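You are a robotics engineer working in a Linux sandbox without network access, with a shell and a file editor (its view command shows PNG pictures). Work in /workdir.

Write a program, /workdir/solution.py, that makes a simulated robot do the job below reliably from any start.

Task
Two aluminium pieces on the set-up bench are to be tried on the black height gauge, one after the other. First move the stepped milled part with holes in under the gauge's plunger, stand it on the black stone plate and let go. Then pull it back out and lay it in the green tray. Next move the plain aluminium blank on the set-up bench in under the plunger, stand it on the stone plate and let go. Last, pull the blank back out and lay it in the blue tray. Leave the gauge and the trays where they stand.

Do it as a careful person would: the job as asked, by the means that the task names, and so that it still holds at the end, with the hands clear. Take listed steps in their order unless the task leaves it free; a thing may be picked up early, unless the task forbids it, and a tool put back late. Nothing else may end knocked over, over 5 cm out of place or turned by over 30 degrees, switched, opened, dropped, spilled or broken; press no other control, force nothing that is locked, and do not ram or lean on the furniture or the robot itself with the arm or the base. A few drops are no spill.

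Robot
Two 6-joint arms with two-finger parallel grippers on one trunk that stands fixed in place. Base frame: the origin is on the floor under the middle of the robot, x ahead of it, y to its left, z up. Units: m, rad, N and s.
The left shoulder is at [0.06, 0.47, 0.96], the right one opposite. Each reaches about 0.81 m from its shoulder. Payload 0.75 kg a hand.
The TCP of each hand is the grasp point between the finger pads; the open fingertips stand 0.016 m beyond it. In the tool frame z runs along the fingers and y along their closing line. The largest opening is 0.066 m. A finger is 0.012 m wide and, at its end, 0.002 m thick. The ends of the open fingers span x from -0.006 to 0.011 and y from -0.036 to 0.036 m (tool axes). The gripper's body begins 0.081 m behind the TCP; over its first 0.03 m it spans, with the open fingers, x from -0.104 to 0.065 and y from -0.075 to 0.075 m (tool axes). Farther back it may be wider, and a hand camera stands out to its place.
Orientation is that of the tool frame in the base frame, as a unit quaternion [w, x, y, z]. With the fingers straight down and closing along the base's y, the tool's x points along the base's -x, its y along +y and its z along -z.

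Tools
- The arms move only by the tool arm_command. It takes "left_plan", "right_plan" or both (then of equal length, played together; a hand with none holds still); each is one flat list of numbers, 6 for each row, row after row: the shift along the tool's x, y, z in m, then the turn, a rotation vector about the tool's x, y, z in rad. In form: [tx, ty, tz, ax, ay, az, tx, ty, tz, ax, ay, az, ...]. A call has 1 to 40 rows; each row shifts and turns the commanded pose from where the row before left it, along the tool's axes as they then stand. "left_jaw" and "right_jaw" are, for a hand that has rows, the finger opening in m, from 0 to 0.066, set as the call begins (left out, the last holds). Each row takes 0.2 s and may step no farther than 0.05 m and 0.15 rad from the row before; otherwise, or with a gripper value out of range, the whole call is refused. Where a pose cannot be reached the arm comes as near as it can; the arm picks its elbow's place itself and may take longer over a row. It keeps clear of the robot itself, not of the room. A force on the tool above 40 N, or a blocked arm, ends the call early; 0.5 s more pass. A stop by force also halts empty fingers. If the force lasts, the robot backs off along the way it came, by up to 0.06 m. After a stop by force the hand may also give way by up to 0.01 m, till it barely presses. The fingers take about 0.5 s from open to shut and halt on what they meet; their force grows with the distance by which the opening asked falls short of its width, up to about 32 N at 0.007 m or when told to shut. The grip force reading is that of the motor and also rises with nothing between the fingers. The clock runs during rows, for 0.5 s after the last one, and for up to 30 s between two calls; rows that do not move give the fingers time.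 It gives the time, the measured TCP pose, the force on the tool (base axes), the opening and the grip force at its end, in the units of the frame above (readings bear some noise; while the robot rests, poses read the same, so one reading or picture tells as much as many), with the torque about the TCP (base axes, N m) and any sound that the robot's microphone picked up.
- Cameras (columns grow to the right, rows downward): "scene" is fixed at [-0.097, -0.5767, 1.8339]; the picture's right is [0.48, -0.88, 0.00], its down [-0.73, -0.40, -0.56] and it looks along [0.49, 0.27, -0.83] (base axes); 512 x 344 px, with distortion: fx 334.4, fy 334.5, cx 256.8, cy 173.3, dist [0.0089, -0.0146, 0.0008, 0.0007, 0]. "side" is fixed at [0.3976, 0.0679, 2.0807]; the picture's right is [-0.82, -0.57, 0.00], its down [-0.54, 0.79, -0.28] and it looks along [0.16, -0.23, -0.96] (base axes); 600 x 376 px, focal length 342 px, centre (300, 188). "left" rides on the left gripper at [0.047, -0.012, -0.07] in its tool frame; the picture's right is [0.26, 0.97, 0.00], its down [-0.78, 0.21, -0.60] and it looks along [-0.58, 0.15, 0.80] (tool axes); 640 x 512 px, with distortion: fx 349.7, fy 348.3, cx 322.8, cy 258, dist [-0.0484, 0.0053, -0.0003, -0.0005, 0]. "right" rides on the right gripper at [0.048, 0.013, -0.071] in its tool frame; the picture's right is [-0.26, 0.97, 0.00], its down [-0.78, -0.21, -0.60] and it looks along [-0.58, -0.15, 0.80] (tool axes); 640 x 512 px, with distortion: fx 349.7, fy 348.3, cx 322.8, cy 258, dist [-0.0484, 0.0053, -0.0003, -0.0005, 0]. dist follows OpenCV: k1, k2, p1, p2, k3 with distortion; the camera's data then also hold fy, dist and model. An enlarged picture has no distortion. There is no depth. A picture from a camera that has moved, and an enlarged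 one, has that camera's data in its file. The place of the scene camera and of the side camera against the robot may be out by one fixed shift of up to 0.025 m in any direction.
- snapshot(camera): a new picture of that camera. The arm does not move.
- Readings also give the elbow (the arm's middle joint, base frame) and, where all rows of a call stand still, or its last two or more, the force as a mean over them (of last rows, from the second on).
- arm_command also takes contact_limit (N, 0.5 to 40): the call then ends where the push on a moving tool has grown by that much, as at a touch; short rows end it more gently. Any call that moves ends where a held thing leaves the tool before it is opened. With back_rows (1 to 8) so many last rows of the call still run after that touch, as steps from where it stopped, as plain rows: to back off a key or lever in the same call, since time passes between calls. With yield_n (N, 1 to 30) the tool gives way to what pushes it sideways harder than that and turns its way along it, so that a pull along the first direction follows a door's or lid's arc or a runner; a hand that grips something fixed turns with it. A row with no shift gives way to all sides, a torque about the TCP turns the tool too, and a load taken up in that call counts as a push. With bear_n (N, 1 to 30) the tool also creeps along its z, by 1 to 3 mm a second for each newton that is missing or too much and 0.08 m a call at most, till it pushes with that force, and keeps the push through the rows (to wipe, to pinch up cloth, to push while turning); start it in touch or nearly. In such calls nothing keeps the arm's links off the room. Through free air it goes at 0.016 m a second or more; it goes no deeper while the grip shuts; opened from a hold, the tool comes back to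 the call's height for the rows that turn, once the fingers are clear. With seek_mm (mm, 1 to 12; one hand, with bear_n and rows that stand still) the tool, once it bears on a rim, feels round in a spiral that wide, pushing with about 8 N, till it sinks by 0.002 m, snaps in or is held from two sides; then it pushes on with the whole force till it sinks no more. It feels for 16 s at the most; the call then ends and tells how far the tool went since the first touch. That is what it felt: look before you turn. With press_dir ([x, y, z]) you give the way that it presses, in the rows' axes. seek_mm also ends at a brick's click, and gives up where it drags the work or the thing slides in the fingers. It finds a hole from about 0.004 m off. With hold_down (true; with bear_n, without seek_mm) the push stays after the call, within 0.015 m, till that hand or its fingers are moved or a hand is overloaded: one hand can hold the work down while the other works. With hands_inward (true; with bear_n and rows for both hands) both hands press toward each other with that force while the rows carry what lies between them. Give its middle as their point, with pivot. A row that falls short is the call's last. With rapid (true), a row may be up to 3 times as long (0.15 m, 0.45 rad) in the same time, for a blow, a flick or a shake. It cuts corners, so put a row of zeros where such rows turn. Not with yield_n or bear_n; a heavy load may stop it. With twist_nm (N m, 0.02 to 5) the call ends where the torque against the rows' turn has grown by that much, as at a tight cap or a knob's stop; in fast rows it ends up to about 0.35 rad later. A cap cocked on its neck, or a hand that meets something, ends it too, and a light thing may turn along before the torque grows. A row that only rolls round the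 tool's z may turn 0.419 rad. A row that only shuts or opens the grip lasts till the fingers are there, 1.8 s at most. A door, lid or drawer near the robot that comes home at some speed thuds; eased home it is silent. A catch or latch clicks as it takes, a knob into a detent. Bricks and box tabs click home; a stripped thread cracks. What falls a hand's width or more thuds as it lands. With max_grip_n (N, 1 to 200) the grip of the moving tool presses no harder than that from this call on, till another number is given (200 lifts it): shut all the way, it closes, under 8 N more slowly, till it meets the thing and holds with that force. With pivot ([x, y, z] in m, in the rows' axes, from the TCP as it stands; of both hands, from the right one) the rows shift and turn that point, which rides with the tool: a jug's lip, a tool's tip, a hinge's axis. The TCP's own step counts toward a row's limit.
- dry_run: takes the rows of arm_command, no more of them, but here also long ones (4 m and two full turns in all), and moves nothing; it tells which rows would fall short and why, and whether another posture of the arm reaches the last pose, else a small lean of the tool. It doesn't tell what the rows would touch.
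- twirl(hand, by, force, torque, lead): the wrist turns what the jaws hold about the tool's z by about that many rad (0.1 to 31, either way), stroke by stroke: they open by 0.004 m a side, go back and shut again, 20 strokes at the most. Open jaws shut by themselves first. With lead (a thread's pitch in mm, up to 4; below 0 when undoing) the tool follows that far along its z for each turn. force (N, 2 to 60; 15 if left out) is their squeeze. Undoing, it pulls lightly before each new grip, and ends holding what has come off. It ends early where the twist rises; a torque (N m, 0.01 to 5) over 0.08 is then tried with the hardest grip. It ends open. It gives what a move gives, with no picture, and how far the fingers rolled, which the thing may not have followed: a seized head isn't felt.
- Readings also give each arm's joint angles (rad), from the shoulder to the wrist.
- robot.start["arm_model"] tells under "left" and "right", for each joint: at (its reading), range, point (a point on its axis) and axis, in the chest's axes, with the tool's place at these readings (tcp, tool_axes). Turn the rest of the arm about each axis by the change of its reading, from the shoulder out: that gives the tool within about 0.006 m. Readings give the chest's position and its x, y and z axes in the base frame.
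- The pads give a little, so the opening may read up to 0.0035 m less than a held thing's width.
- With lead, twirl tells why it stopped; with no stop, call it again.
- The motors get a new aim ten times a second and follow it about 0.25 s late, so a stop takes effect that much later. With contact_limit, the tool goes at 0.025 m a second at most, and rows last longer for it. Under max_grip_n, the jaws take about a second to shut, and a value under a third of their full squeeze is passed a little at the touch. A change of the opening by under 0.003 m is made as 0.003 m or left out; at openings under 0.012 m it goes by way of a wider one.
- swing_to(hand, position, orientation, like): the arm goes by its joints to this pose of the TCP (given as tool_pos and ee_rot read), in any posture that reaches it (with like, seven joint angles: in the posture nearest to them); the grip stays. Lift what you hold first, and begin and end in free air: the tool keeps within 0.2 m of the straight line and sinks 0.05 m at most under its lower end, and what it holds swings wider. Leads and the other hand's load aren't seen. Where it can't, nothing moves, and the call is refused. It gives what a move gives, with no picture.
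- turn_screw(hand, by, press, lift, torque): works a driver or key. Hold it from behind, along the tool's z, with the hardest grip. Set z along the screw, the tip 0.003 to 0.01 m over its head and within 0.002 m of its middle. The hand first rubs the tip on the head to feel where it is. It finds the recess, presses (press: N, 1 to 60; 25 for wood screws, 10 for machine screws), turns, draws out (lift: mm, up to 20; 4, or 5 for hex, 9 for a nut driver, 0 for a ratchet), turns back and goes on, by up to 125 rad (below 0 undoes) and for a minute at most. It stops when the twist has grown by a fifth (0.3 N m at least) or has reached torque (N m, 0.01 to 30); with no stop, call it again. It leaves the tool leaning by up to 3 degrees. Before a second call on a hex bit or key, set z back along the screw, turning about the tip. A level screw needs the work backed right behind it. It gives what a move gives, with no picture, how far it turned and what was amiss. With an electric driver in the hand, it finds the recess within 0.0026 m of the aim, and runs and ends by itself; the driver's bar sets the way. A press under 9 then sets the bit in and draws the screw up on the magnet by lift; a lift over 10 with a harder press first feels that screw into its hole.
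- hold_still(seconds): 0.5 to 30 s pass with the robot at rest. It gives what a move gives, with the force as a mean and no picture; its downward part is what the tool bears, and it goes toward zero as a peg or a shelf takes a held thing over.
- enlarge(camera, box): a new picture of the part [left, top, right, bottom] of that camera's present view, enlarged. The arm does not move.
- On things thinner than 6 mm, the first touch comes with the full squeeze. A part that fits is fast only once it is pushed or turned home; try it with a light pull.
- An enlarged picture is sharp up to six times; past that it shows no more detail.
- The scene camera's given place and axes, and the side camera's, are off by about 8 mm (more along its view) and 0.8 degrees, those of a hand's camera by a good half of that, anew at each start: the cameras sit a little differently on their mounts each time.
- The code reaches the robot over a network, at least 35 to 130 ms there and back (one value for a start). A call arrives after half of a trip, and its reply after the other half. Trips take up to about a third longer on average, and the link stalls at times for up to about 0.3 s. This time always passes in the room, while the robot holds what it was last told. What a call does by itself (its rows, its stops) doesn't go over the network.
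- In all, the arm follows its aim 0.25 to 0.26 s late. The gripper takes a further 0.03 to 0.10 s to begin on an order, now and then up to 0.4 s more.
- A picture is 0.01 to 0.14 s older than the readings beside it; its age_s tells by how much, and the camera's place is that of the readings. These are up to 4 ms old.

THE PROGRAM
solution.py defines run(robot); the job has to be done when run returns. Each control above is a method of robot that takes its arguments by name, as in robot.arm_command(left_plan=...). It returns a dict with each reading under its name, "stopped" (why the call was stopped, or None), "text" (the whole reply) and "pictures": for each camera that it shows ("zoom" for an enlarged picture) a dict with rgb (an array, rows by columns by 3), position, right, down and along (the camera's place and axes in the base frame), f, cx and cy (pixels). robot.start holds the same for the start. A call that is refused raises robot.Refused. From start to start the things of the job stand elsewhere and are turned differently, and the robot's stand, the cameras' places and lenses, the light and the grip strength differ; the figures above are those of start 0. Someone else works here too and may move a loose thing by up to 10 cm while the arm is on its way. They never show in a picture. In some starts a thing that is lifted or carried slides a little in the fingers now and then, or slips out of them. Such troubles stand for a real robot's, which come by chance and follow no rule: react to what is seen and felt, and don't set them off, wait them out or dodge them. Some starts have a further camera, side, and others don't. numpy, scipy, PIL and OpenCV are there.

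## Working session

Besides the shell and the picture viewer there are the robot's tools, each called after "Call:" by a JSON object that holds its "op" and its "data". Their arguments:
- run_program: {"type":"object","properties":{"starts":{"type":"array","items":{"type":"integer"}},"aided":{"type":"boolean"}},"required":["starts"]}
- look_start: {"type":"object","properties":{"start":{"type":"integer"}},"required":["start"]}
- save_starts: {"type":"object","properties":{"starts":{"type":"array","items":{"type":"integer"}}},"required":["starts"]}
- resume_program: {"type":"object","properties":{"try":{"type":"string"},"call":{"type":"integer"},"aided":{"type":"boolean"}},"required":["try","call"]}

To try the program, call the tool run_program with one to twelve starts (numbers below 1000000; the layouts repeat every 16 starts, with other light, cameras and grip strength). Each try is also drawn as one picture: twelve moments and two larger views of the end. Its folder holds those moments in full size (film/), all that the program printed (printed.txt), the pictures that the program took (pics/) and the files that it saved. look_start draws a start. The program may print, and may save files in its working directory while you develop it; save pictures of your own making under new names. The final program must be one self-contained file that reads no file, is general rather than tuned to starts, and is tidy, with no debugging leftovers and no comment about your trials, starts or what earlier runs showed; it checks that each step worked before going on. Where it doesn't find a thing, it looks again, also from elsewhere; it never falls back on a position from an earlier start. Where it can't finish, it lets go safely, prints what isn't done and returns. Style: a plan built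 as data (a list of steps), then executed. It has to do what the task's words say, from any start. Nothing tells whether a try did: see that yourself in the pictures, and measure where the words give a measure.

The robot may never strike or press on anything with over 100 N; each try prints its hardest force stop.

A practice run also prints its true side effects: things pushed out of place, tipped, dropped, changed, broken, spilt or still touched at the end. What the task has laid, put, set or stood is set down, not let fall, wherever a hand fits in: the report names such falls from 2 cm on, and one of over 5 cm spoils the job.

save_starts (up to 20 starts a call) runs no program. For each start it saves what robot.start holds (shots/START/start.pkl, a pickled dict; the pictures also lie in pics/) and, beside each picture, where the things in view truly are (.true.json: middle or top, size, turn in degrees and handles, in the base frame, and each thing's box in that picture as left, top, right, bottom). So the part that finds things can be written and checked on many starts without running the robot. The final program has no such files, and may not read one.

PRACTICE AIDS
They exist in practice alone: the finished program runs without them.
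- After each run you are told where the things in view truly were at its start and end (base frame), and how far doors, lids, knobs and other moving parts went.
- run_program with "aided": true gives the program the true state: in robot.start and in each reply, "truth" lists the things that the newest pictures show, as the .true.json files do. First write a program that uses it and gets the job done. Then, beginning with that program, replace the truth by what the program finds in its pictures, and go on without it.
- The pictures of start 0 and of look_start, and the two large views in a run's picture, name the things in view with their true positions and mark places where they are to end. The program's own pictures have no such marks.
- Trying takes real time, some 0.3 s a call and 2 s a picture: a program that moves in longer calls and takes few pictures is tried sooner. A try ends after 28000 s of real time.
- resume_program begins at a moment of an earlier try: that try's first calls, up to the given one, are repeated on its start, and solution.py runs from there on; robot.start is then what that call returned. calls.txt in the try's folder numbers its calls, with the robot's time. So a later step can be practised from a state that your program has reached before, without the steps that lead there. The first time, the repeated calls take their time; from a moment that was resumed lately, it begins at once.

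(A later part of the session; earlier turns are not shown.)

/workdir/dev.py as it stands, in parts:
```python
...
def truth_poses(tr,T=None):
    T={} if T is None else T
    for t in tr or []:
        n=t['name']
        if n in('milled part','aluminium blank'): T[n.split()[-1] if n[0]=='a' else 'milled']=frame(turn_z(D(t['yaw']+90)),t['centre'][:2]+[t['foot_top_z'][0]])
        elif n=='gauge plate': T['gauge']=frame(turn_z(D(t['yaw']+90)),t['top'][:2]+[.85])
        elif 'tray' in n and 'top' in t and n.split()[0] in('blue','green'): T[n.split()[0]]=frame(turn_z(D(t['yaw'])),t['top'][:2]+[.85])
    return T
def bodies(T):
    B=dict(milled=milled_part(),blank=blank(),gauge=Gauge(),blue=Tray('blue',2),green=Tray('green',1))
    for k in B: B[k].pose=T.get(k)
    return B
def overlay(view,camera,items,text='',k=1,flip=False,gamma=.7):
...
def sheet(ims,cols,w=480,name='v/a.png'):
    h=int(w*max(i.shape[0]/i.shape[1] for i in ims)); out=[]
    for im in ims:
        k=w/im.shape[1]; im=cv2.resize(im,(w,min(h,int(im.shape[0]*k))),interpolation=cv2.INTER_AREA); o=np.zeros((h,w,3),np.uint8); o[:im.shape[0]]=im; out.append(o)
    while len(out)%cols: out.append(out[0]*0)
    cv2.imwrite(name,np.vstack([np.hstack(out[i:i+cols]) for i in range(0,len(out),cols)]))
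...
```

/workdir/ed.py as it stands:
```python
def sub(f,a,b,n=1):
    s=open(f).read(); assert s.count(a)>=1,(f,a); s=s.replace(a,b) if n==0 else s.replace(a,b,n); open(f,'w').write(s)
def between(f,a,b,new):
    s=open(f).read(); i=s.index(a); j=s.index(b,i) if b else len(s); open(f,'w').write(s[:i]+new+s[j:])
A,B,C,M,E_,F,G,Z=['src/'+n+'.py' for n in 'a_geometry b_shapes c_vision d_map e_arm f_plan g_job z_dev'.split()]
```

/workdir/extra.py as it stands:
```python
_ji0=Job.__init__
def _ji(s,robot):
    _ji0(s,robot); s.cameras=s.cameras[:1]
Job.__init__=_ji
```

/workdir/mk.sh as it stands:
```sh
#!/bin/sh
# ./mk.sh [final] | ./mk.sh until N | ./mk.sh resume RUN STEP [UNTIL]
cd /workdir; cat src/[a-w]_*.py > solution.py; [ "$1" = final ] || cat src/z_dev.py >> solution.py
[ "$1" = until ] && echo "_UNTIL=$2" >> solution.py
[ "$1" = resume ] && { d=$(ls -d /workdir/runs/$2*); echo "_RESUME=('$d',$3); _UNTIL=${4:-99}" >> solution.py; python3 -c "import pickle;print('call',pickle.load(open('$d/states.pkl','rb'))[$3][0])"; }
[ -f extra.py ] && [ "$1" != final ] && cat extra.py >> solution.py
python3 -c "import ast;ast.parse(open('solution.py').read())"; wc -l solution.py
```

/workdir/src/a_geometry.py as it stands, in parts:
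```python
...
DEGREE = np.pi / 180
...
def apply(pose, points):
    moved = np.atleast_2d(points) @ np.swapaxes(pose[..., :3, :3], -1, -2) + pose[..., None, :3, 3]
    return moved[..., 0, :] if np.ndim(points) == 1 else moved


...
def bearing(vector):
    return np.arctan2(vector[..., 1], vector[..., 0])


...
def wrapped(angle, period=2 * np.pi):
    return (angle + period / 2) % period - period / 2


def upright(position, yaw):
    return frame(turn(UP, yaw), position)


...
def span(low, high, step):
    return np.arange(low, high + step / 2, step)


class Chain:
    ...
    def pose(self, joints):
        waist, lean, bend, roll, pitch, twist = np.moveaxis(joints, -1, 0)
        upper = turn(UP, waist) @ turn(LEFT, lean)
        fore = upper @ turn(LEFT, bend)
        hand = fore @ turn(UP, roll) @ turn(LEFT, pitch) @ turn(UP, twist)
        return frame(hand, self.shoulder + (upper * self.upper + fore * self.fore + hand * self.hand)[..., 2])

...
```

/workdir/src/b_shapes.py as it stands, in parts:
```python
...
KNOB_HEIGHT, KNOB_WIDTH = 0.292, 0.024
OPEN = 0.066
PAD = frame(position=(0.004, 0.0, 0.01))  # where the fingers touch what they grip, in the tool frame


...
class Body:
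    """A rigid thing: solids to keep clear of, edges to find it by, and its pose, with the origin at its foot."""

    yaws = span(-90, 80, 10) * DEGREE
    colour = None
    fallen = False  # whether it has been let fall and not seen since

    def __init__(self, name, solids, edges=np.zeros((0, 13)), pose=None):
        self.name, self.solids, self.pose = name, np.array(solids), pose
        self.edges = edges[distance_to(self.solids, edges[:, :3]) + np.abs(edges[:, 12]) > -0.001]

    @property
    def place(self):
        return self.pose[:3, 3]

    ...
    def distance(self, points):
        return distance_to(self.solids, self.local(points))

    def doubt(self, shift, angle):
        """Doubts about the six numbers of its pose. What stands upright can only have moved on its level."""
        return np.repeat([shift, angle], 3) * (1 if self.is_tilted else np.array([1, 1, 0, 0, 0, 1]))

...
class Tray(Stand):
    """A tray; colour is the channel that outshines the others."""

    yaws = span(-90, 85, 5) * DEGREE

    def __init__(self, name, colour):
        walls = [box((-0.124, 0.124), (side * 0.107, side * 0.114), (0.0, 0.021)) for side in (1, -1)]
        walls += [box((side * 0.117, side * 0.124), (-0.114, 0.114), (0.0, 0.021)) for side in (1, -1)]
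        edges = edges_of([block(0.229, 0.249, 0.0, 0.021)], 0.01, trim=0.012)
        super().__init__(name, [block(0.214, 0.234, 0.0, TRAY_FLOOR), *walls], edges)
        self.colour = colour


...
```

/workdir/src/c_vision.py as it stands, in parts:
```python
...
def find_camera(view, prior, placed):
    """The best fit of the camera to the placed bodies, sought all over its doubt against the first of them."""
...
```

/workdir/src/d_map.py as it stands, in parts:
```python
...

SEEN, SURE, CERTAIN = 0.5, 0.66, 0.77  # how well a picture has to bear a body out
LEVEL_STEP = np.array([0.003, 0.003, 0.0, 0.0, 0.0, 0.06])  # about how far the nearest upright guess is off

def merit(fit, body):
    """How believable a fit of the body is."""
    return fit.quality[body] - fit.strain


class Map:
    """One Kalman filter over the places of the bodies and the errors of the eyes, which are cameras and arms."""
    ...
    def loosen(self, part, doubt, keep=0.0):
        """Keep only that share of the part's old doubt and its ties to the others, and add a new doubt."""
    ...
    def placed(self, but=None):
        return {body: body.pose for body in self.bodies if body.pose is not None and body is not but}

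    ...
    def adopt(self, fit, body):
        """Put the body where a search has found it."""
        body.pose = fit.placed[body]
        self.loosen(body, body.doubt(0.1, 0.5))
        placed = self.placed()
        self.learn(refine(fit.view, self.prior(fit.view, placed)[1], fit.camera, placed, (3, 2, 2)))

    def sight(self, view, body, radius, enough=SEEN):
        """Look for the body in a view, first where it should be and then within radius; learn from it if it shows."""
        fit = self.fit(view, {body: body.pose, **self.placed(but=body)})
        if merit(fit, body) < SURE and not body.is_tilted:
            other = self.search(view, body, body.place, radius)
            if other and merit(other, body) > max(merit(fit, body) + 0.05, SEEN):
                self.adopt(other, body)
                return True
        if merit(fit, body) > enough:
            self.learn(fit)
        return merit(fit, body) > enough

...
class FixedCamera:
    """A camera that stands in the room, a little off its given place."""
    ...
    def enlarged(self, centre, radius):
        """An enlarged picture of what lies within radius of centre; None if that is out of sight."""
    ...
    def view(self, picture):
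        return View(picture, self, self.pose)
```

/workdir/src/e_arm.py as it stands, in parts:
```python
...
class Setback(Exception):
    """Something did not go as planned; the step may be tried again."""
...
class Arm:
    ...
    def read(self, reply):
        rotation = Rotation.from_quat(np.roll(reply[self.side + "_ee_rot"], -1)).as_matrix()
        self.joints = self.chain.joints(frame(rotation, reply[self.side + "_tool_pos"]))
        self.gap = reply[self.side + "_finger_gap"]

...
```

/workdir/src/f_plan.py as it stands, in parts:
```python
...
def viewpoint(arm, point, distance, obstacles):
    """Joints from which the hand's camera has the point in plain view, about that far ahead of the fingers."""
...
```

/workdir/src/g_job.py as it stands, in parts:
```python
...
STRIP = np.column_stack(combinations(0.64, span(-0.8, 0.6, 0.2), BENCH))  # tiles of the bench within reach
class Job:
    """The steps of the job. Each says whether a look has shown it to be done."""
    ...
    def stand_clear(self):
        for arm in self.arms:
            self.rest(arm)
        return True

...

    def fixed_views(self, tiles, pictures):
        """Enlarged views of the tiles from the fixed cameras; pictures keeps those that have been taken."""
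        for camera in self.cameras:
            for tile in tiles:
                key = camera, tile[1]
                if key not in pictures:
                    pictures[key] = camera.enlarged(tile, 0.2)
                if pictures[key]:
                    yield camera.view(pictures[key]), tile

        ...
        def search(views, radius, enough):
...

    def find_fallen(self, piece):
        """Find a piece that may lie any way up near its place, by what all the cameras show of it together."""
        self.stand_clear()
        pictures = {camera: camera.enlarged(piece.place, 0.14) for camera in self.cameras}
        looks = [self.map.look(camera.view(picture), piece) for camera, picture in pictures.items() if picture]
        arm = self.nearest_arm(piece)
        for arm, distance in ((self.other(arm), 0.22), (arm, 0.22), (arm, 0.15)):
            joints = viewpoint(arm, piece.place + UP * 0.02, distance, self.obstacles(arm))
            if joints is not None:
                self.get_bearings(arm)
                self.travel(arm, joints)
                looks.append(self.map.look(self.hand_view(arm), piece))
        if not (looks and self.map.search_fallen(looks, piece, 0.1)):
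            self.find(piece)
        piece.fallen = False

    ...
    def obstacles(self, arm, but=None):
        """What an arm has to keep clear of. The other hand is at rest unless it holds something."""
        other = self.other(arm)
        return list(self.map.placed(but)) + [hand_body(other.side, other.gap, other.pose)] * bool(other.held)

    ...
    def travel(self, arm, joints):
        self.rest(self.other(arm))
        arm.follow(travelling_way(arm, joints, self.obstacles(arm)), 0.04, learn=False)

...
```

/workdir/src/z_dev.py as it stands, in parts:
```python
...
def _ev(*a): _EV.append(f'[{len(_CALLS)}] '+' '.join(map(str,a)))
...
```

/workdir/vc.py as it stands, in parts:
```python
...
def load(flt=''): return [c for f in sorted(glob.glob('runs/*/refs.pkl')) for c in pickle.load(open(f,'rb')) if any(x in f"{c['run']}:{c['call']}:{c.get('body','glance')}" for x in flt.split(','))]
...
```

```bash
cd /workdir && python3 - <<'E'
from ed import *
between(G,'    def fixed_views(self, tiles, pictures):','    def find_fallen(','''    def fixed_fits(self, body, tiles, pictures):
        """Seek the body on each tile with the fixed cameras; what looks like it is judged in a picture of its own."""
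        for camera in self.cameras:
            for tile in tiles:
                key = camera, tile[1]
                if key not in pictures:
                    pictures[key] = camera.enlarged(tile, 0.2)
                fit = pictures[key] and self.map.search(camera.view(pictures[key]), body, tile, 0.14)
                if fit and merit(fit, body) > SEEN:
                    picture = camera.enlarged(apply(fit.placed[body], body.middle), body.radius + 0.04)
                    yield picture and self.map.search(camera.view(picture), body, fit.placed[body][:3, 3], 0.03)

    def hand_fits(self, body, tiles):
        """Seek the body on each tile with the hand that is nearer to it."""
        for tile in tiles:
            arm = min(self.arms, key=lambda arm: arm.distance(tile))
            joints = viewpoint(arm, tile, 0.3, self.obstacles(arm))
            if joints is not None:
                self.travel(arm, joints)
                yield self.map.search(arm.view(), body, tile, 0.16)

    def find(self, body, pictures=None):
        """Search the whole bench for a body, with the fixed cameras and, where they leave doubt, with the hands."""
        def tiles():
            guesses = [best.placed[body]] if best else [body.pose, *self.map.placed().values()]
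            near = next((pose[:3, 3] for pose in guesses if pose is not None), STRIP.mean(0))
            return sorted(STRIP, key=lambda tile: np.linalg.norm(tile - near))

        def weigh(fits, enough):
            nonlocal best, score
            for fit in filter(None, fits):
                if merit(fit, body) > score:
                    best, score = fit, merit(fit, body)
                if score > enough:
                    return

        self.stand_clear()
        self.map.misses[body] += [] if body.pose is None else [body.place]
        best, score = None, SEEN + 0.04
        weigh(self.fixed_fits(body, tiles(), {} if pictures is None else pictures), max(body.sure, CERTAIN))
        if score < SURE:
            weigh(self.hand_fits(body, tiles()), SURE)
        if best is None:
            self.map.misses[body].clear()
            raise Setback(f"the {body.name} is not to be found")
        self.map.adopt(best, body)
        if isinstance(body, Piece):
            self.map.loosen(body, body.doubt(0.015, 0.1))

''')
sub(M,'SEEN, SURE, CERTAIN = 0.5, 0.66, 0.77  # how well a picture has to bear a body out\n','')
sub(B,'OPEN = 0.066\n','OPEN = 0.066\nSEEN, SURE, CERTAIN = 0.5, 0.66, 0.77  # how well a picture has to bear a body out\n')
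sub(B,'''    colour = None
''','''    colour = None
    sure = SURE  # how well a picture has to bear it out for no other place to be tried
''')
sub(B,'''np.abs(edges[:, 12]) > -0.001]
''','''np.abs(edges[:, 12]) > -0.001]
        corners = np.vstack([self.solids[:, :3] + side * self.solids[:, 3:6] for side in (-1, 1)])
        self.middle, self.radius = (corners.min(0) + corners.max(0)) / 2, np.linalg.norm(np.ptp(corners, axis=0)) / 2
''')
sub(B,'''    """A tray; colour is the channel that outshines the others."""

    yaws = span(-90, 85, 5) * DEGREE
''','''    """A tray; colour is the channel that outshines the others. Being nearly square, it also fits fairly crosswise."""

    yaws = span(-90, 85, 5) * DEGREE
    sure = 0.9
''')
sub(M,'if merit(fit, body) < SURE and not body.is_tilted:','if merit(fit, body) < body.sure and not body.is_tilted:')
E
cat > surv.py <<'E'
# survey statistics: every candidate of every fixed camera, first and second look
_TP={}
def _true(b):
    t=_TP.get({'blank':'aluminium blank','blue tray':'blue blank tray','green tray':'green parts tray','gauge':'gauge plate'}.get(b.name,b.name))
    return t and (np.array((t.get('centre') or t['top'])[:2]),t['yaw']+(0 if 'tray' in b.name else 90))
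def _e(fit,b):
    t=_true(b)
    if not(t and fit): return 'none'
    P=fit.placed[b]; return f"{merit(fit,b):.2f} {np.linalg.norm(P[:2,3]-t[0])*1e3:.0f} {wrapped(np.degrees(bearing(P[:,0]))-t[1],180):.0f}"
_se=Map.search; _LAST=[None]
def _se1(M,view,b,centre,radius):
    f=_se(M,view,b,centre,radius); _TP.update(_TRUTH)
    if radius==.03: _ev('CAND',b.name.split()[0],view.eye.name,_e(_LAST[0],b),_e(f,b))
    _LAST[0]=f; return f
Map.search=_se1
_ff=Job.fixed_fits
Job.fixed_fits=lambda J,*a: sorted(filter(None,_ff(J,*a)),key=lambda f:-merit(f,a[0]))
_UNTIL=1
E
cp surv.py extra.py; ./mk.sh
```

```text
1942 solution.py
```

Call:
{"op": "run_program", "data": {"starts": [72,61,62,66,67,68,69,70], "aided": true}}

```text
start 72: the program ran to its end; ended at 79 s after 40 calls; force stops 0; side effects: none; picture: runs/036_start72/film.png
truly, at the start (base frame, m): milled part middle [0.638, -0.2, 0.873], turned -180.0 degrees; gauge plate top [0.648, 0.075, 0.89], turned -90.0 degrees; green parts tray top [0.64, 0.417, 0.854], turned 104.0 degrees; aluminium blank middle [0.636, -0.46, 0.87], turned 66.0 degrees; blue blank tray top [0.668, -0.15, 0.854], turned -90.0 degrees; start button middle [-0.025, -0.648, 1.105], slid to -0.0 (shut 0.0, open 0.004); vise clamp switch middle [-0.042, -0.641, 1.19], turned to -45.0 degrees (shut -45.0, open 45.0); main switch middle [-0.042, -0.641, 1.285], turned to 45.0 degrees (shut -45.0, open 45.0); stop button middle [-0.095, -0.648, 1.105], slid to -0.0 (shut 0.0, open 0.004); emergency stop button middle [-0.095, -0.628, 1.02], slid to 0.0 (shut 0.0, open 0.008); gauge plunger middle [0.648, 0.075, 1.081], slid to -0.0 (shut 0.0, open 0.07); work light switch middle [-0.148, -0.641, 1.19], turned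 to 45.0 degrees (shut -45.0, open 45.0); reset button middle [-0.165, -0.648, 1.105], slid to -0.0 (shut 0.0, open 0.004); height gauge middle [0.648, 0.11, 0.995], turned -90.0 degrees
truly, at the end (base frame, m): milled part middle [0.638, -0.2, 0.873], turned -180.0 degrees; gauge plate top [0.648, 0.075, 0.89], turned -90.0 degrees; green parts tray top [0.64, 0.417, 0.854], turned 104.0 degrees; aluminium blank middle [0.636, -0.46, 0.87], turned 66.0 degrees; blue blank tray top [0.668, -0.15, 0.854], turned -90.0 degrees; green parts tray middle [0.64, 0.417, 0.861], turned 104.0 degrees; start button middle [-0.025, -0.648, 1.105], slid to -0.0 (shut 0.0, open 0.004); vise clamp switch middle [-0.042, -0.641, 1.19], turned to -45.0 degrees (shut -45.0, open 45.0)
truly, parts that move: start button slides from 0 (shut) to 4 (open) mm: -0 at the start, -0 to -0 on the way, -0 at the end; vise clamp switch turns from -45 (shut) to 45 (open) degrees: -45 at the start, -45 to -45 on the way, -45 at the end; main switch turns from -45 (shut) to 45 (open) degrees: 45 at the start, 45 to 45 on the way, 45 at the end; stop button slides from 0 (shut) to 4 (open) mm: -0 at the start, -0 to -0 on the way, -0 at the end; emergency stop button slides from 0 (shut) to 8 (open) mm: 0 at the start, 0 to 0 on the way, 0 at the end; gauge plunger slides from 0 (shut) to 70 (open) mm: -0 at the start, -0 to -0 on the way, -0 at the end; work light switch turns from -45 (shut) to 45 (open) degrees: 45 at the start, 45 to 45 on the way, 45 at the end; reset button slides from 0 (shut) to 4 (open) mm: -0 at the start, -0 to -0 on the way, -0 at the end

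start 61: the program ran to its end; ended at 77 s after 41 calls; force stops 0; side effects: none; picture: runs/036_start61/film.png
truly, at the start (base frame, m): milled part middle [0.61, -0.313, 0.873], turned 180.0 degrees; gauge plate top [0.62, -0.038, 0.89], turned -90.0 degrees; green parts tray top [0.613, 0.316, 0.854], turned 163.0 degrees; aluminium blank middle [0.662, -0.474, 0.87], turned 167.0 degrees; blue blank tray top [0.64, -0.263, 0.854], turned -90.0 degrees; gauge plunger middle [0.62, -0.038, 1.081], slid to -0.0 (shut 0.0, open 0.07); height gauge middle [0.62, -0.003, 0.995], turned -90.0 degrees; blue blank tray middle [0.64, -0.263, 0.861], turned -90.0 degrees
truly, at the end (base frame, m): milled part middle [0.61, -0.313, 0.873], turned 180.0 degrees; gauge plate top [0.62, -0.038, 0.89], turned -90.0 degrees; green parts tray top [0.613, 0.316, 0.854], turned 163.0 degrees; aluminium blank middle [0.662, -0.474, 0.87], turned 167.0 degrees; blue blank tray top [0.64, -0.263, 0.854], turned -90.0 degrees; green parts tray middle [0.613, 0.316, 0.861], turned 163.0 degrees; start button middle [-0.025, -0.648, 1.105], slid to -0.0 (shut 0.0, open 0.004); blue blank tray middle [0.64, -0.263, 0.861], turned -90.0 degrees
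truly, parts that move: gauge plunger slides from 0 (shut) to 70 (open) mm: -0 at the start, -0 to -0 on the way, -0 at the end; start button slides from 0 (shut) to 4 (open) mm: -0 at the start, -0 to -0 on the way, -0 at the end

start 62: the program ran to its end; ended at 71 s after 36 calls; force stops 0; side effects: none; picture: runs/036_start62/film.png
truly, at the start (base frame, m): milled part middle [0.61, -0.257, 0.873], turned 180.0 degrees; gauge plate top [0.62, 0.018, 0.89], turned -90.0 degrees; green parts tray top [0.606, 0.394, 0.854], turned -175.0 degrees; aluminium blank middle [0.61, -0.476, 0.87], turned 95.0 degrees; blue blank tray top [0.64, -0.207, 0.854], turned -90.0 degrees; start button middle [-0.025, -0.648, 1.105], slid to -0.0 (shut 0.0, open 0.004); gauge plunger middle [0.62, 0.018, 1.081], slid to -0.0 (shut 0.0, open 0.07); vise clamp switch middle [-0.042, -0.64, 1.19], turned to -45.0 degrees (shut -45.0, open 45.0); main switch middle [-0.042, -0.64, 1.285], turned to 45.0 degrees (shut -45.0, open 45.0); height gauge middle [0.62, 0.053, 0.995], turned -90.0 degrees; stop button middle [-0.095, -0.648, 1.105], slid to -0.0 (shut 0.0, open 0.004); emergency stop button middle [-0.095, -0.628, 1.02], slid to 0.0 (shut 0.0, open 0.008)
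truly, at the end (base frame, m): milled part middle [0.61, -0.257, 0.873], turned 180.0 degrees; gauge plate top [0.62, 0.018, 0.89], turned -90.0 degrees; green parts tray top [0.606, 0.394, 0.854], turned -175.0 degrees; aluminium blank middle [0.61, -0.476, 0.87], turned 95.0 degrees; blue blank tray top [0.64, -0.207, 0.854], turned -90.0 degrees; green parts tray middle [0.606, 0.394, 0.861], turned -175.0 degrees; start button middle [-0.025, -0.648, 1.105], slid to -0.0 (shut 0.0, open 0.004); vise clamp switch middle [-0.042, -0.64, 1.19], turned to -45.0 degrees (shut -45.0, open 45.0)
truly, parts that move: start button slides from 0 (shut) to 4 (open) mm: -0 at the start, -0 to -0 on the way, -0 at the end; gauge plunger slides from 0 (shut) to 70 (open) mm: -0 at the start, -0 to -0 on the way, -0 at the end; vise clamp switch turns from -45 (shut) to 45 (open) degrees: -45 at the start, -45 to -45 on the way, -45 at the end; main switch turns from -45 (shut) to 45 (open) degrees: 45 at the start, 45 to 45 on the way, 45 at the end; stop button slides from 0 (shut) to 4 (open) mm: -0 at the start, -0 to -0 on the way, -0 at the end; emergency stop button slides from 0 (shut) to 8 (open) mm: 0 at the start, 0 to 0 on the way, 0 at the end

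start 66: the program ran to its end; ended at 70 s after 37 calls; force stops 0; side effects: none; picture: runs/036_start66/film.png
truly, at the start (base frame, m): milled part middle [0.61, -0.268, 0.873], turned 180.0 degrees; gauge plate top [0.62, 0.007, 0.89], turned -90.0 degrees; green parts tray top [0.591, 0.435, 0.854], turned 91.0 degrees; aluminium blank middle [0.592, -0.424, 0.87], turned 75.0 degrees; blue blank tray top [0.64, -0.218, 0.854], turned -90.0 degrees; vise clamp switch middle [-0.042, -0.64, 1.19], turned to -45.0 degrees (shut -45.0, open 45.0); main switch middle [-0.042, -0.64, 1.285], turned to 45.0 degrees (shut -45.0, open 45.0); gauge plunger middle [0.62, 0.007, 1.081], slid to -0.0 (shut 0.0, open 0.07); gauge data button middle [0.62, -0.011, 1.044], slid to -0.0 (shut 0.0, open 0.002); emergency stop button middle [-0.095, -0.628, 1.02], slid to 0.0 (shut 0.0, open 0.008); height gauge middle [0.62, 0.042, 0.995], turned -90.0 degrees; work light switch middle [-0.148, -0.64, 1.19], turned to 45.0 degrees (shut -45.0, open 45.0); program switch middle [-0.148, -0.64, 1.285], turned to -45.0 degrees (shut -45.0, open 45.0)
truly, at the end (base frame, m): milled part middle [0.61, -0.268, 0.873], turned 180.0 degrees; gauge plate top [0.62, 0.007, 0.89], turned -90.0 degrees; green parts tray top [0.591, 0.435, 0.854], turned 91.0 degrees; aluminium blank middle [0.592, -0.424, 0.87], turned 75.0 degrees; blue blank tray top [0.64, -0.218, 0.854], turned -90.0 degrees; green parts tray middle [0.591, 0.435, 0.861], turned 91.0 degrees; start button middle [-0.025, -0.648, 1.105], slid to -0.0 (shut 0.0, open 0.004); vise clamp switch middle [-0.042, -0.64, 1.19], turned to -45.0 degrees (shut -45.0, open 45.0)
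truly, parts that move: vise clamp switch turns from -45 (shut) to 45 (open) degrees: -45 at the start, -45 to -45 on the way, -45 at the end; main switch turns from -45 (shut) to 45 (open) degrees: 45 at the start, 45 to 45 on the way, 45 at the end; gauge plunger slides from 0 (shut) to 70 (open) mm: -0 at the start, -0 to -0 on the way, -0 at the end; gauge data button slides from 0 (shut) to 2 (open) mm: -0 at the start, -0 to -0 on the way, -0 at the end; emergency stop button slides from 0 (shut) to 8 (open) mm: 0 at the start, 0 to 0 on the way, 0 at the end; work light switch turns from -45 (shut) to 45 (open) degrees: 45 at the start, 45 to 45 on the way, 45 at the end; program switch turns from -45 (shut) to 45 (open) degrees: -45 at the start, -45 to -45 on the way, -45 at the end; start button slides from 0 (shut) to 4 (open) mm: -0 at the start, -0 to -0 on the way, -0 at the end

start 67: the program ran to its end; ended at 71 s after 38 calls; force stops 0; side effects: none; picture: runs/036_start67/film.png
truly, at the start (base frame, m): milled part middle [0.61, -0.241, 0.873], turned -180.0 degrees; gauge plate top [0.62, 0.034, 0.89], turned -90.0 degrees; green parts tray top [0.609, 0.348, 0.854], turned 175.0 degrees; aluminium blank middle [0.56, -0.432, 0.87], turned -95.0 degrees; blue blank tray top [0.64, -0.191, 0.854], turned -90.0 degrees; gauge plunger middle [0.62, 0.034, 1.081], slid to -0.0 (shut 0.0, open 0.07); gauge data button middle [0.62, 0.016, 1.044], slid to -0.0 (shut 0.0, open 0.002); blue blank tray middle [0.64, -0.191, 0.861], turned -90.0 degrees; height gauge middle [0.62, 0.069, 0.995], turned -90.0 degrees
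truly, at the end (base frame, m): milled part middle [0.61, -0.241, 0.873], turned -180.0 degrees; gauge plate top [0.62, 0.034, 0.89], turned -90.0 degrees; green parts tray top [0.609, 0.348, 0.854], turned 175.0 degrees; aluminium blank middle [0.56, -0.432, 0.87], turned -95.0 degrees; blue blank tray top [0.64, -0.191, 0.854], turned -90.0 degrees; green parts tray middle [0.609, 0.348, 0.861], turned 175.0 degrees; start button middle [-0.025, -0.648, 1.105], slid to -0.0 (shut 0.0, open 0.004)
truly, parts that move: gauge plunger slides from 0 (shut) to 70 (open) mm: -0 at the start, -0 to -0 on the way, -0 at the end; gauge data button slides from 0 (shut) to 2 (open) mm: -0 at the start, -0 to -0 on the way, -0 at the end; bench vise right jaw slides from 0 (shut) to 6 (open) mm: 0 at the start, 0 to 0 on the way, 0 at the end; bench vise lever turns from -35 (shut) to 35 (open) degrees: 35 at the start, 35 to 35 on the way, 35 at the end; start button slides from 0 (shut) to 4 (open) mm: -0 at the start, -0 to -0 on the way, -0 at the end

start 68: the program ran to its end; ended at 72 s after 41 calls; force stops 0; side effects: none; picture: runs/036_start68/film.png
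truly, at the start (base frame, m): milled part middle [0.61, -0.266, 0.873], turned 180.0 degrees; gauge plate top [0.62, 0.009, 0.89], turned -90.0 degrees; green parts tray top [0.604, 0.413, 0.854], turned -168.0 degrees; aluminium blank middle [0.577, -0.511, 0.87], turned -77.0 degrees; blue blank tray top [0.64, -0.216, 0.854], turned -90.0 degrees; start button middle [-0.025, -0.648, 1.105], slid to -0.0 (shut 0.0, open 0.004); gauge plunger middle [0.62, 0.009, 1.081], slid to -0.0 (shut 0.0, open 0.07); vise clamp switch middle [-0.042, -0.64, 1.19], turned to -45.0 degrees (shut -45.0, open 45.0); height gauge middle [0.62, 0.044, 0.995], turned -90.0 degrees; emergency stop button middle [-0.095, -0.628, 1.02], slid to 0.0 (shut 0.0, open 0.008); main switch middle [-0.042, -0.64, 1.285], turned to 45.0 degrees (shut -45.0, open 45.0)
truly, at the end (base frame, m): milled part middle [0.61, -0.266, 0.873], turned 180.0 degrees; gauge plate top [0.62, 0.009, 0.89], turned -90.0 degrees; green parts tray top [0.604, 0.413, 0.854], turned -168.0 degrees; aluminium blank middle [0.577, -0.511, 0.87], turned -77.0 degrees; blue blank tray top [0.64, -0.216, 0.854], turned -90.0 degrees; green parts tray middle [0.604, 0.413, 0.861], turned -168.0 degrees; start button middle [-0.025, -0.648, 1.105], slid to -0.0 (shut 0.0, open 0.004); vise clamp switch middle [-0.042, -0.64, 1.19], turned to -45.0 degrees (shut -45.0, open 45.0)
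truly, parts that move: start button slides from 0 (shut) to 4 (open) mm: -0 at the start, -0 to -0 on the way, -0 at the end; gauge plunger slides from 0 (shut) to 70 (open) mm: -0 at the start, -0 to -0 on the way, -0 at the end; vise clamp switch turns from -45 (shut) to 45 (open) degrees: -45 at the start, -45 to -45 on the way, -45 at the end; emergency stop button slides from 0 (shut) to 8 (open) mm: 0 at the start, 0 to 0 on the way, 0 at the end; main switch turns from -45 (shut) to 45 (open) degrees: 45 at the start, 45 to 45 on the way, 45 at the end; bench vise right jaw slides from 0 (shut) to 6 (open) mm: 0 at the start, 0 to 0 on the way, 0 at the end; bench vise lever turns from -35 (shut) to 35 (open) degrees: 35 at the start, 35 to 35 on the way, 35 at the end

start 69: the program ran to its end; ended at 81 s after 40 calls; force stops 0; side effects: none; picture: runs/036_start69/film.png
truly, at the start (base frame, m): milled part middle [0.559, -0.3, 0.873], turned 180.0 degrees; gauge plate top [0.569, -0.025, 0.89], turned -90.0 degrees; green parts tray top [0.599, 0.262, 0.854], turned -88.0 degrees; aluminium blank middle [0.597, -0.447, 0.87], turned 35.0 degrees; blue blank tray top [0.589, -0.25, 0.854], turned -90.0 degrees; gauge plunger middle [0.569, -0.025, 1.081], slid to -0.0 (shut 0.0, open 0.07); gauge data button middle [0.569, -0.043, 1.044], slid to -0.0 (shut 0.0, open 0.002); start button middle [-0.025, -0.748, 1.105], slid to -0.0 (shut 0.0, open 0.004); height gauge middle [0.569, 0.01, 0.995], turned -90.0 degrees; emergency stop button middle [-0.095, -0.728, 1.02], slid to 0.0 (shut 0.0, open 0.008); green parts tray middle [0.599, 0.262, 0.861], turned -88.0 degrees
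truly, at the end (base frame, m): milled part middle [0.559, -0.3, 0.873], turned 180.0 degrees; gauge plate top [0.569, -0.025, 0.89], turned -90.0 degrees; green parts tray top [0.599, 0.262, 0.854], turned -88.0 degrees; aluminium blank middle [0.597, -0.447, 0.87], turned 35.0 degrees; blue blank tray top [0.589, -0.25, 0.854], turned -90.0 degrees; blue blank tray middle [0.589, -0.25, 0.861], turned -90.0 degrees; green parts tray middle [0.599, 0.262, 0.861], turned -88.0 degrees
truly, parts that move: gauge plunger slides from 0 (shut) to 70 (open) mm: -0 at the start, -0 to -0 on the way, -0 at the end; gauge data button slides from 0 (shut) to 2 (open) mm: -0 at the start, -0 to -0 on the way, -0 at the end; start button slides from 0 (shut) to 4 (open) mm: -0 at the start, -0 to -0 on the way, -0 at the end; emergency stop button slides from 0 (shut) to 8 (open) mm: 0 at the start, 0 to 0 on the way, 0 at the end; bench vise right jaw slides from 0 (shut) to 6 (open) mm: 0 at the start, 0 to 0 on the way, 0 at the end

start 70: the program ran to its end; ended at 68 s after 37 calls; force stops 0; side effects: none; picture: runs/036_start70/film.png
truly, at the start (base frame, m): milled part middle [0.66, -0.198, 0.873], turned 180.0 degrees; gauge plate top [0.67, 0.077, 0.89], turned -90.0 degrees; green parts tray top [0.647, 0.454, 0.854], turned 175.0 degrees; aluminium blank middle [0.606, -0.421, 0.87], turned 2.0 degrees; blue blank tray top [0.69, -0.148, 0.854], turned -90.0 degrees; start button middle [0.025, -0.598, 1.105], slid to -0.0 (shut 0.0, open 0.004); vise clamp switch middle [0.008, -0.591, 1.19], turned to -45.0 degrees (shut -45.0, open 45.0); gauge plunger middle [0.67, 0.077, 1.081], slid to -0.0 (shut 0.0, open 0.07); stop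 button middle [-0.045, -0.598, 1.105], slid to -0.0 (shut 0.0, open 0.004); emergency stop button middle [-0.045, -0.578, 1.02], slid to 0.0 (shut 0.0, open 0.008); main switch middle [0.008, -0.591, 1.285], turned to 45.0 degrees (shut -45.0, open 45.0); height gauge middle [0.67, 0.112, 0.995], turned -90.0 degrees
truly, at the end (base frame, m): milled part middle [0.66, -0.198, 0.873], turned 180.0 degrees; gauge plate top [0.67, 0.077, 0.89], turned -90.0 degrees; green parts tray top [0.647, 0.454, 0.854], turned 175.0 degrees; aluminium blank middle [0.606, -0.421, 0.87], turned 2.0 degrees; blue blank tray top [0.69, -0.148, 0.854], turned -90.0 degrees; vise clamp switch middle [0.008, -0.591, 1.19], turned to -45.0 degrees (shut -45.0, open 45.0); green parts tray middle [0.647, 0.454, 0.861], turned 175.0 degrees; main switch middle [0.008, -0.591, 1.285], turned to 45.0 degrees (shut -45.0, open 45.0); stop button middle [-0.045, -0.598, 1.105], slid to -0.0 (shut 0.0, open 0.004); emergency stop button middle [-0.045, -0.578, 1.02], slid to 0.0 (shut 0.0, open 0.008)
truly, parts that move: start button slides from 0 (shut) to 4 (open) mm: -0 at the start, -0 to -0 on the way, -0 at the end; vise clamp switch turns from -45 (shut) to 45 (open) degrees: -45 at the start, -45 to -45 on the way, -45 at the end; gauge plunger slides from 0 (shut) to 70 (open) mm: -0 at the start, -0 to -0 on the way, -0 at the end; stop button slides from 0 (shut) to 4 (open) mm: -0 at the start, -0 to -0 on the way, -0 at the end; emergency stop button slides from 0 (shut) to 8 (open) mm: 0 at the start, 0 to 0 on the way, 0 at the end; main switch turns from -45 (shut) to 45 (open) degrees: 45 at the start, 45 to 45 on the way, 45 at the end
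```

```bash
cd /workdir; for d in runs/036*; do echo "$(basename $d): $(grep CAND $d/ev.txt | awk '{ if ($3!=p) printf "\n   %s:", $3; p=$3; printf " %s %s/%s/%s>%s/%s/%s |", substr($4,1,2),$5,$6,$7,$8,$9,$10}' | sed 's/0\./\./g')"; done | cut -c1-190 | head -60
```

```text
036_start61: 
   blue: sc .74/28/1>.74/28/1 | sc .74/30/1>.73/28/1 | si .93/12/-0>.93/15/-0 | si .94/25/-0>.93/13/-0 |
   gauge: sc .74/22/0>.72/22/0 | sc .76/22/0>.73/22/0 | si .76/13/-0>.75/15/-0 | si .75/12/-0>.73/17/-0 |
   green: sc .83/15/-0>.86/15/0 | sc .86/16/0>.91/15/-0 | si .86/18/-0>.87/16/-0 | si .95/18/-0>.88/14/-0 |
   milled: sc .56/21/-2>.52/24/-1 | sc .51/18/-3>.54/18/-1 | si .75/25/0>.75/22/-0 | si .77/25/0>.75/22/-0 |
   blank: sc .70/24/0>.81/18/0 | sc .74/22/0>.78/19/-0 | si .71/24/0>.81/23/0 | si .69/23/0>.80/23/0 |
036_start62: 
   blue: sc .72/37/-1>.64/15/-1 | si .95/21/0>.95/21/0 |
   gauge: sc .71/14/0>.70/15/0 | si .81/16/0>.80/15/0 |
   green: sc .97/11/0>.97/16/0 | si .93/16/1>.93/15/1 |
   milled: sc .62/13/-0>.66/24/0 | sc .64/18/-0>.62/23/1 | si .70/19/0>.63/22/-0 | si .76/21/0>.64/22/-0 |
   blank: sc .70/21/0>.74/21/0 | sc .73/21/0>.70/21/0 | si .91/21/0>.94/17/0 | si .92/21/0>.93/17/0 |
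036_start66: 
   blue: sc .91/9/-1>.86/8/-1 | sc .66/35/90>.87/9/-0 | si .88/18/0>.99/6/0 | si .77/44/-90>.99/8/0 |
   gauge: sc .83/6/-0>.83/7/-0 | si .81/8/0>.78/5/0 |
   green: sc .92/12/-0>.92/11/-0 | sc .91/13/-0>.92/11/-0 | si .96/11/-0>.90/9/0 | si 1.00/13/-0>.96/11/-0 |
   milled: sc .71/11/0>.71/11/0 | sc .71/12/0>.71/11/0 | si .77/9/0>.74/12/-0 | si .74/9/0>.75/12/-0 |
   blank: sc .90/13/0>.94/14/0 | si .74/12/0>.82/11/0 |
036_start67: 
   blue: sc .92/16/-1>.89/21/-0 | sc .70/48/-0>.89/16/-1 | si .99/9/-0>.99/9/-0 | si .83/53/90>.75/14/90 | si .56/80/90>.48/37/-0 |
   gauge: sc .84/13/-0>.85/13/-0 | sc .62/16/-1>.85/11/-0 | si .79/11/0>.80/16/-1 | si .62/20/-0>.82/11/0 |
   green: sc .73/10/-1>.91/21/-1 | sc .91/20/-1>.91/20/-1 | si .71/5/-0>.96/19/-0 | si .95/20/0>.96/20/-0 |
   milled: sc .64/15/1>.62/9/-1 | si .82/15/0>.81/11/0 |
   blank: sc .71/7/-0>.79/17/-1 | si .82/8/-0>.86/8/-0 |
036_start68: 
   blue: sc .86/20/-0>.86/15/0 | sc .52/71/0>.65/48/1 | sc .50/43/-2>.85/16/0 | si .86/13/-0>.87/13/-0 | si .52/90/-90>.48/57/90 |
   gauge: sc .89/17/0>.81/17/-0 | si .81/18/-0>.82/19/-1 | si .50/44/-2>.81/20/-1 |
   green: sc .92/23/-1>.91/24/-1 | sc .51/46/-1>.91/23/-1 | si .87/24/-1>.89/25/-1 | si .58/69/-1>.63/30/1 |
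   milled: sc .70/21/1>.68/20/-0 | sc .70/19/2>.69/21/-0 | si .78/18/0>.75/14/0 | si .73/18/0>.79/14/0 |
   blank: sc .79/14/-0>.77/17/-0 | sc .80/16/-0>.78/17/-0 | si .94/15/0>.92/15/0 | si .94/15/0>.92/15/0 |
036_start69: 
   blue: sc .77/13/-0>.75/11/-0 | sc .76/9/-0>.77/10/-0 | si .96/9/-0>.96/8/-0 | si .96/8/-0>.96/8/-0 |
   gauge: sc .83/10/0>.83/9/0 | si .53/37/0>.82/6/-0 | si .80/5/-0>.81/7/-0 |
   green: sc .95/9/1>.95/11/1 | sc .96/9/1>.95/11/1 | si .94/8/0>.94/8/0 | si .94/10/0>.94/8/0 |
   milled: sc .68/7/-0>.70/5/-0 | sc .71/6/-1>.70/5/-0 | si .71/9/-0>.63/12/-0 | si .72/9/-0>.62/11/-0 |
   blank: sc .80/8/0>.78/8/0 | sc .78/8/0>.76/8/0 | si .97/7/-0>.93/10/-0 | si .96/7/-0>.92/11/-0 |
036_start70: 
   blue: sc .95/22/0>.95/22/0 | sc .95/22/0>.95/22/0 | si .94/1/0>.93/1/0 | si .95/29/-90>.93/1/0 |
   gauge: sc .79/23/-0>.79/21/-0 | sc .79/23/-0>.79/23/-0 | si .74/12/0>.82/15/0 | si .78/10/0>.82/12/0 |
   green: sc .93/17/0>.94/17/0 | sc .94/17/-0>.94/17/0 | si .93/21/1>.93/21/1 | si .98/16/1>.92/21/1 |
   milled: sc .58/25/-3>.64/22/0 | si .79/12/1>.75/19/0 |
   blank: sc .69/24/0>.62/20/0 | si .84/18/1>.84/13/1 |
036_start72: 
   blue: sc .87/18/-90>.88/18/-90 | sc .87/18/-90>.88/18/-90 | si .88/8/0>.89/9/0 | si .91/16/0>.89/9/0 |
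   gauge: sc .79/21/-0>.77/12/0 | sc .80/19/0>.79/14/0 | si .79/18/0>.80/23/0 | si .80/18/0>.80/24/0 |
   green: sc .91/24/-0>.90/24/-0 | sc .55/43/-0>.91/25/-0 | si .92/29/-0>.93/28/-0 | si .93/30/-0>.93/29/-0 |
   milled: sc .61/25/0>.64/13/0 | si .77/23/0>.71/22/0 |
   blank: sc .69/21/0>.84/10/-0 | sc .71/21/0>.84/11/-0 | si .72/18/-0>.75/17/-0 | si .71/19/-0>.75/17/-0 |
```

```bash
cd /workdir && cat > vq.py <<'E'
# vq.py RUN:call:key ... : fits of a body in a fixed camera's enlarged picture, from the true pose and crosswise
exec(open('dev.py').read())
ims=[]
for a in sys.argv[1:]:
    run,call,key=a.split(':'); st,calls=pickle.load(open(glob.glob(f'runs/{run}*')[0]+'/calls.pkl','rb')); T=truth_poses(st['truth'])
    for n,k,r in calls: T=truth_poses(r.get('truth'),T)
    n,k,r=calls[int(call)-1]; b=bodies({})[key]; M=Map([b]); cam=FixedCamera(type('R',(),dict(start=st)),k['camera'],M); v=cam.view(r['pictures']['zoom'])
    for yaw in (0,np.pi/2):
        P=T[key]@upright(np.zeros(3),yaw); prior=np.diag(np.r_[cam.DOUBT,.02,.02,1e-5,1e-5,1e-5,.03]**2)
        f=find_camera(v,prior,{b:P}); ims.append(overlay(v,f.camera,f.placed,f'{a} {yaw:.1f} q{f.quality[b]:.2f} s{f.strain:.2f}',k=2))
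sheet(ims,2,760)
E
grep -n enlarge runs/036_start72/calls.txt | head -4 | cut -c1-150; grep CAND runs/036_start72/ev.txt | head -2;  grep CAND runs/036_start62/ev.txt | head -1; python3 vq.py 036_start72:8:blue 036_start62:8:blue
```

```text
7:7 23.5 s enlarge
8:8 23.8 s enlarge
9:9 24.2 s enlarge
10:10 24.5 s enlarge
[8] CAND blue scene 0.87 18 -90 0.88 18 -90
[10] CAND blue scene 0.87 18 -90 0.88 18 -90
[8] CAND blue scene 0.72 37 -1 0.64 15 -1
```

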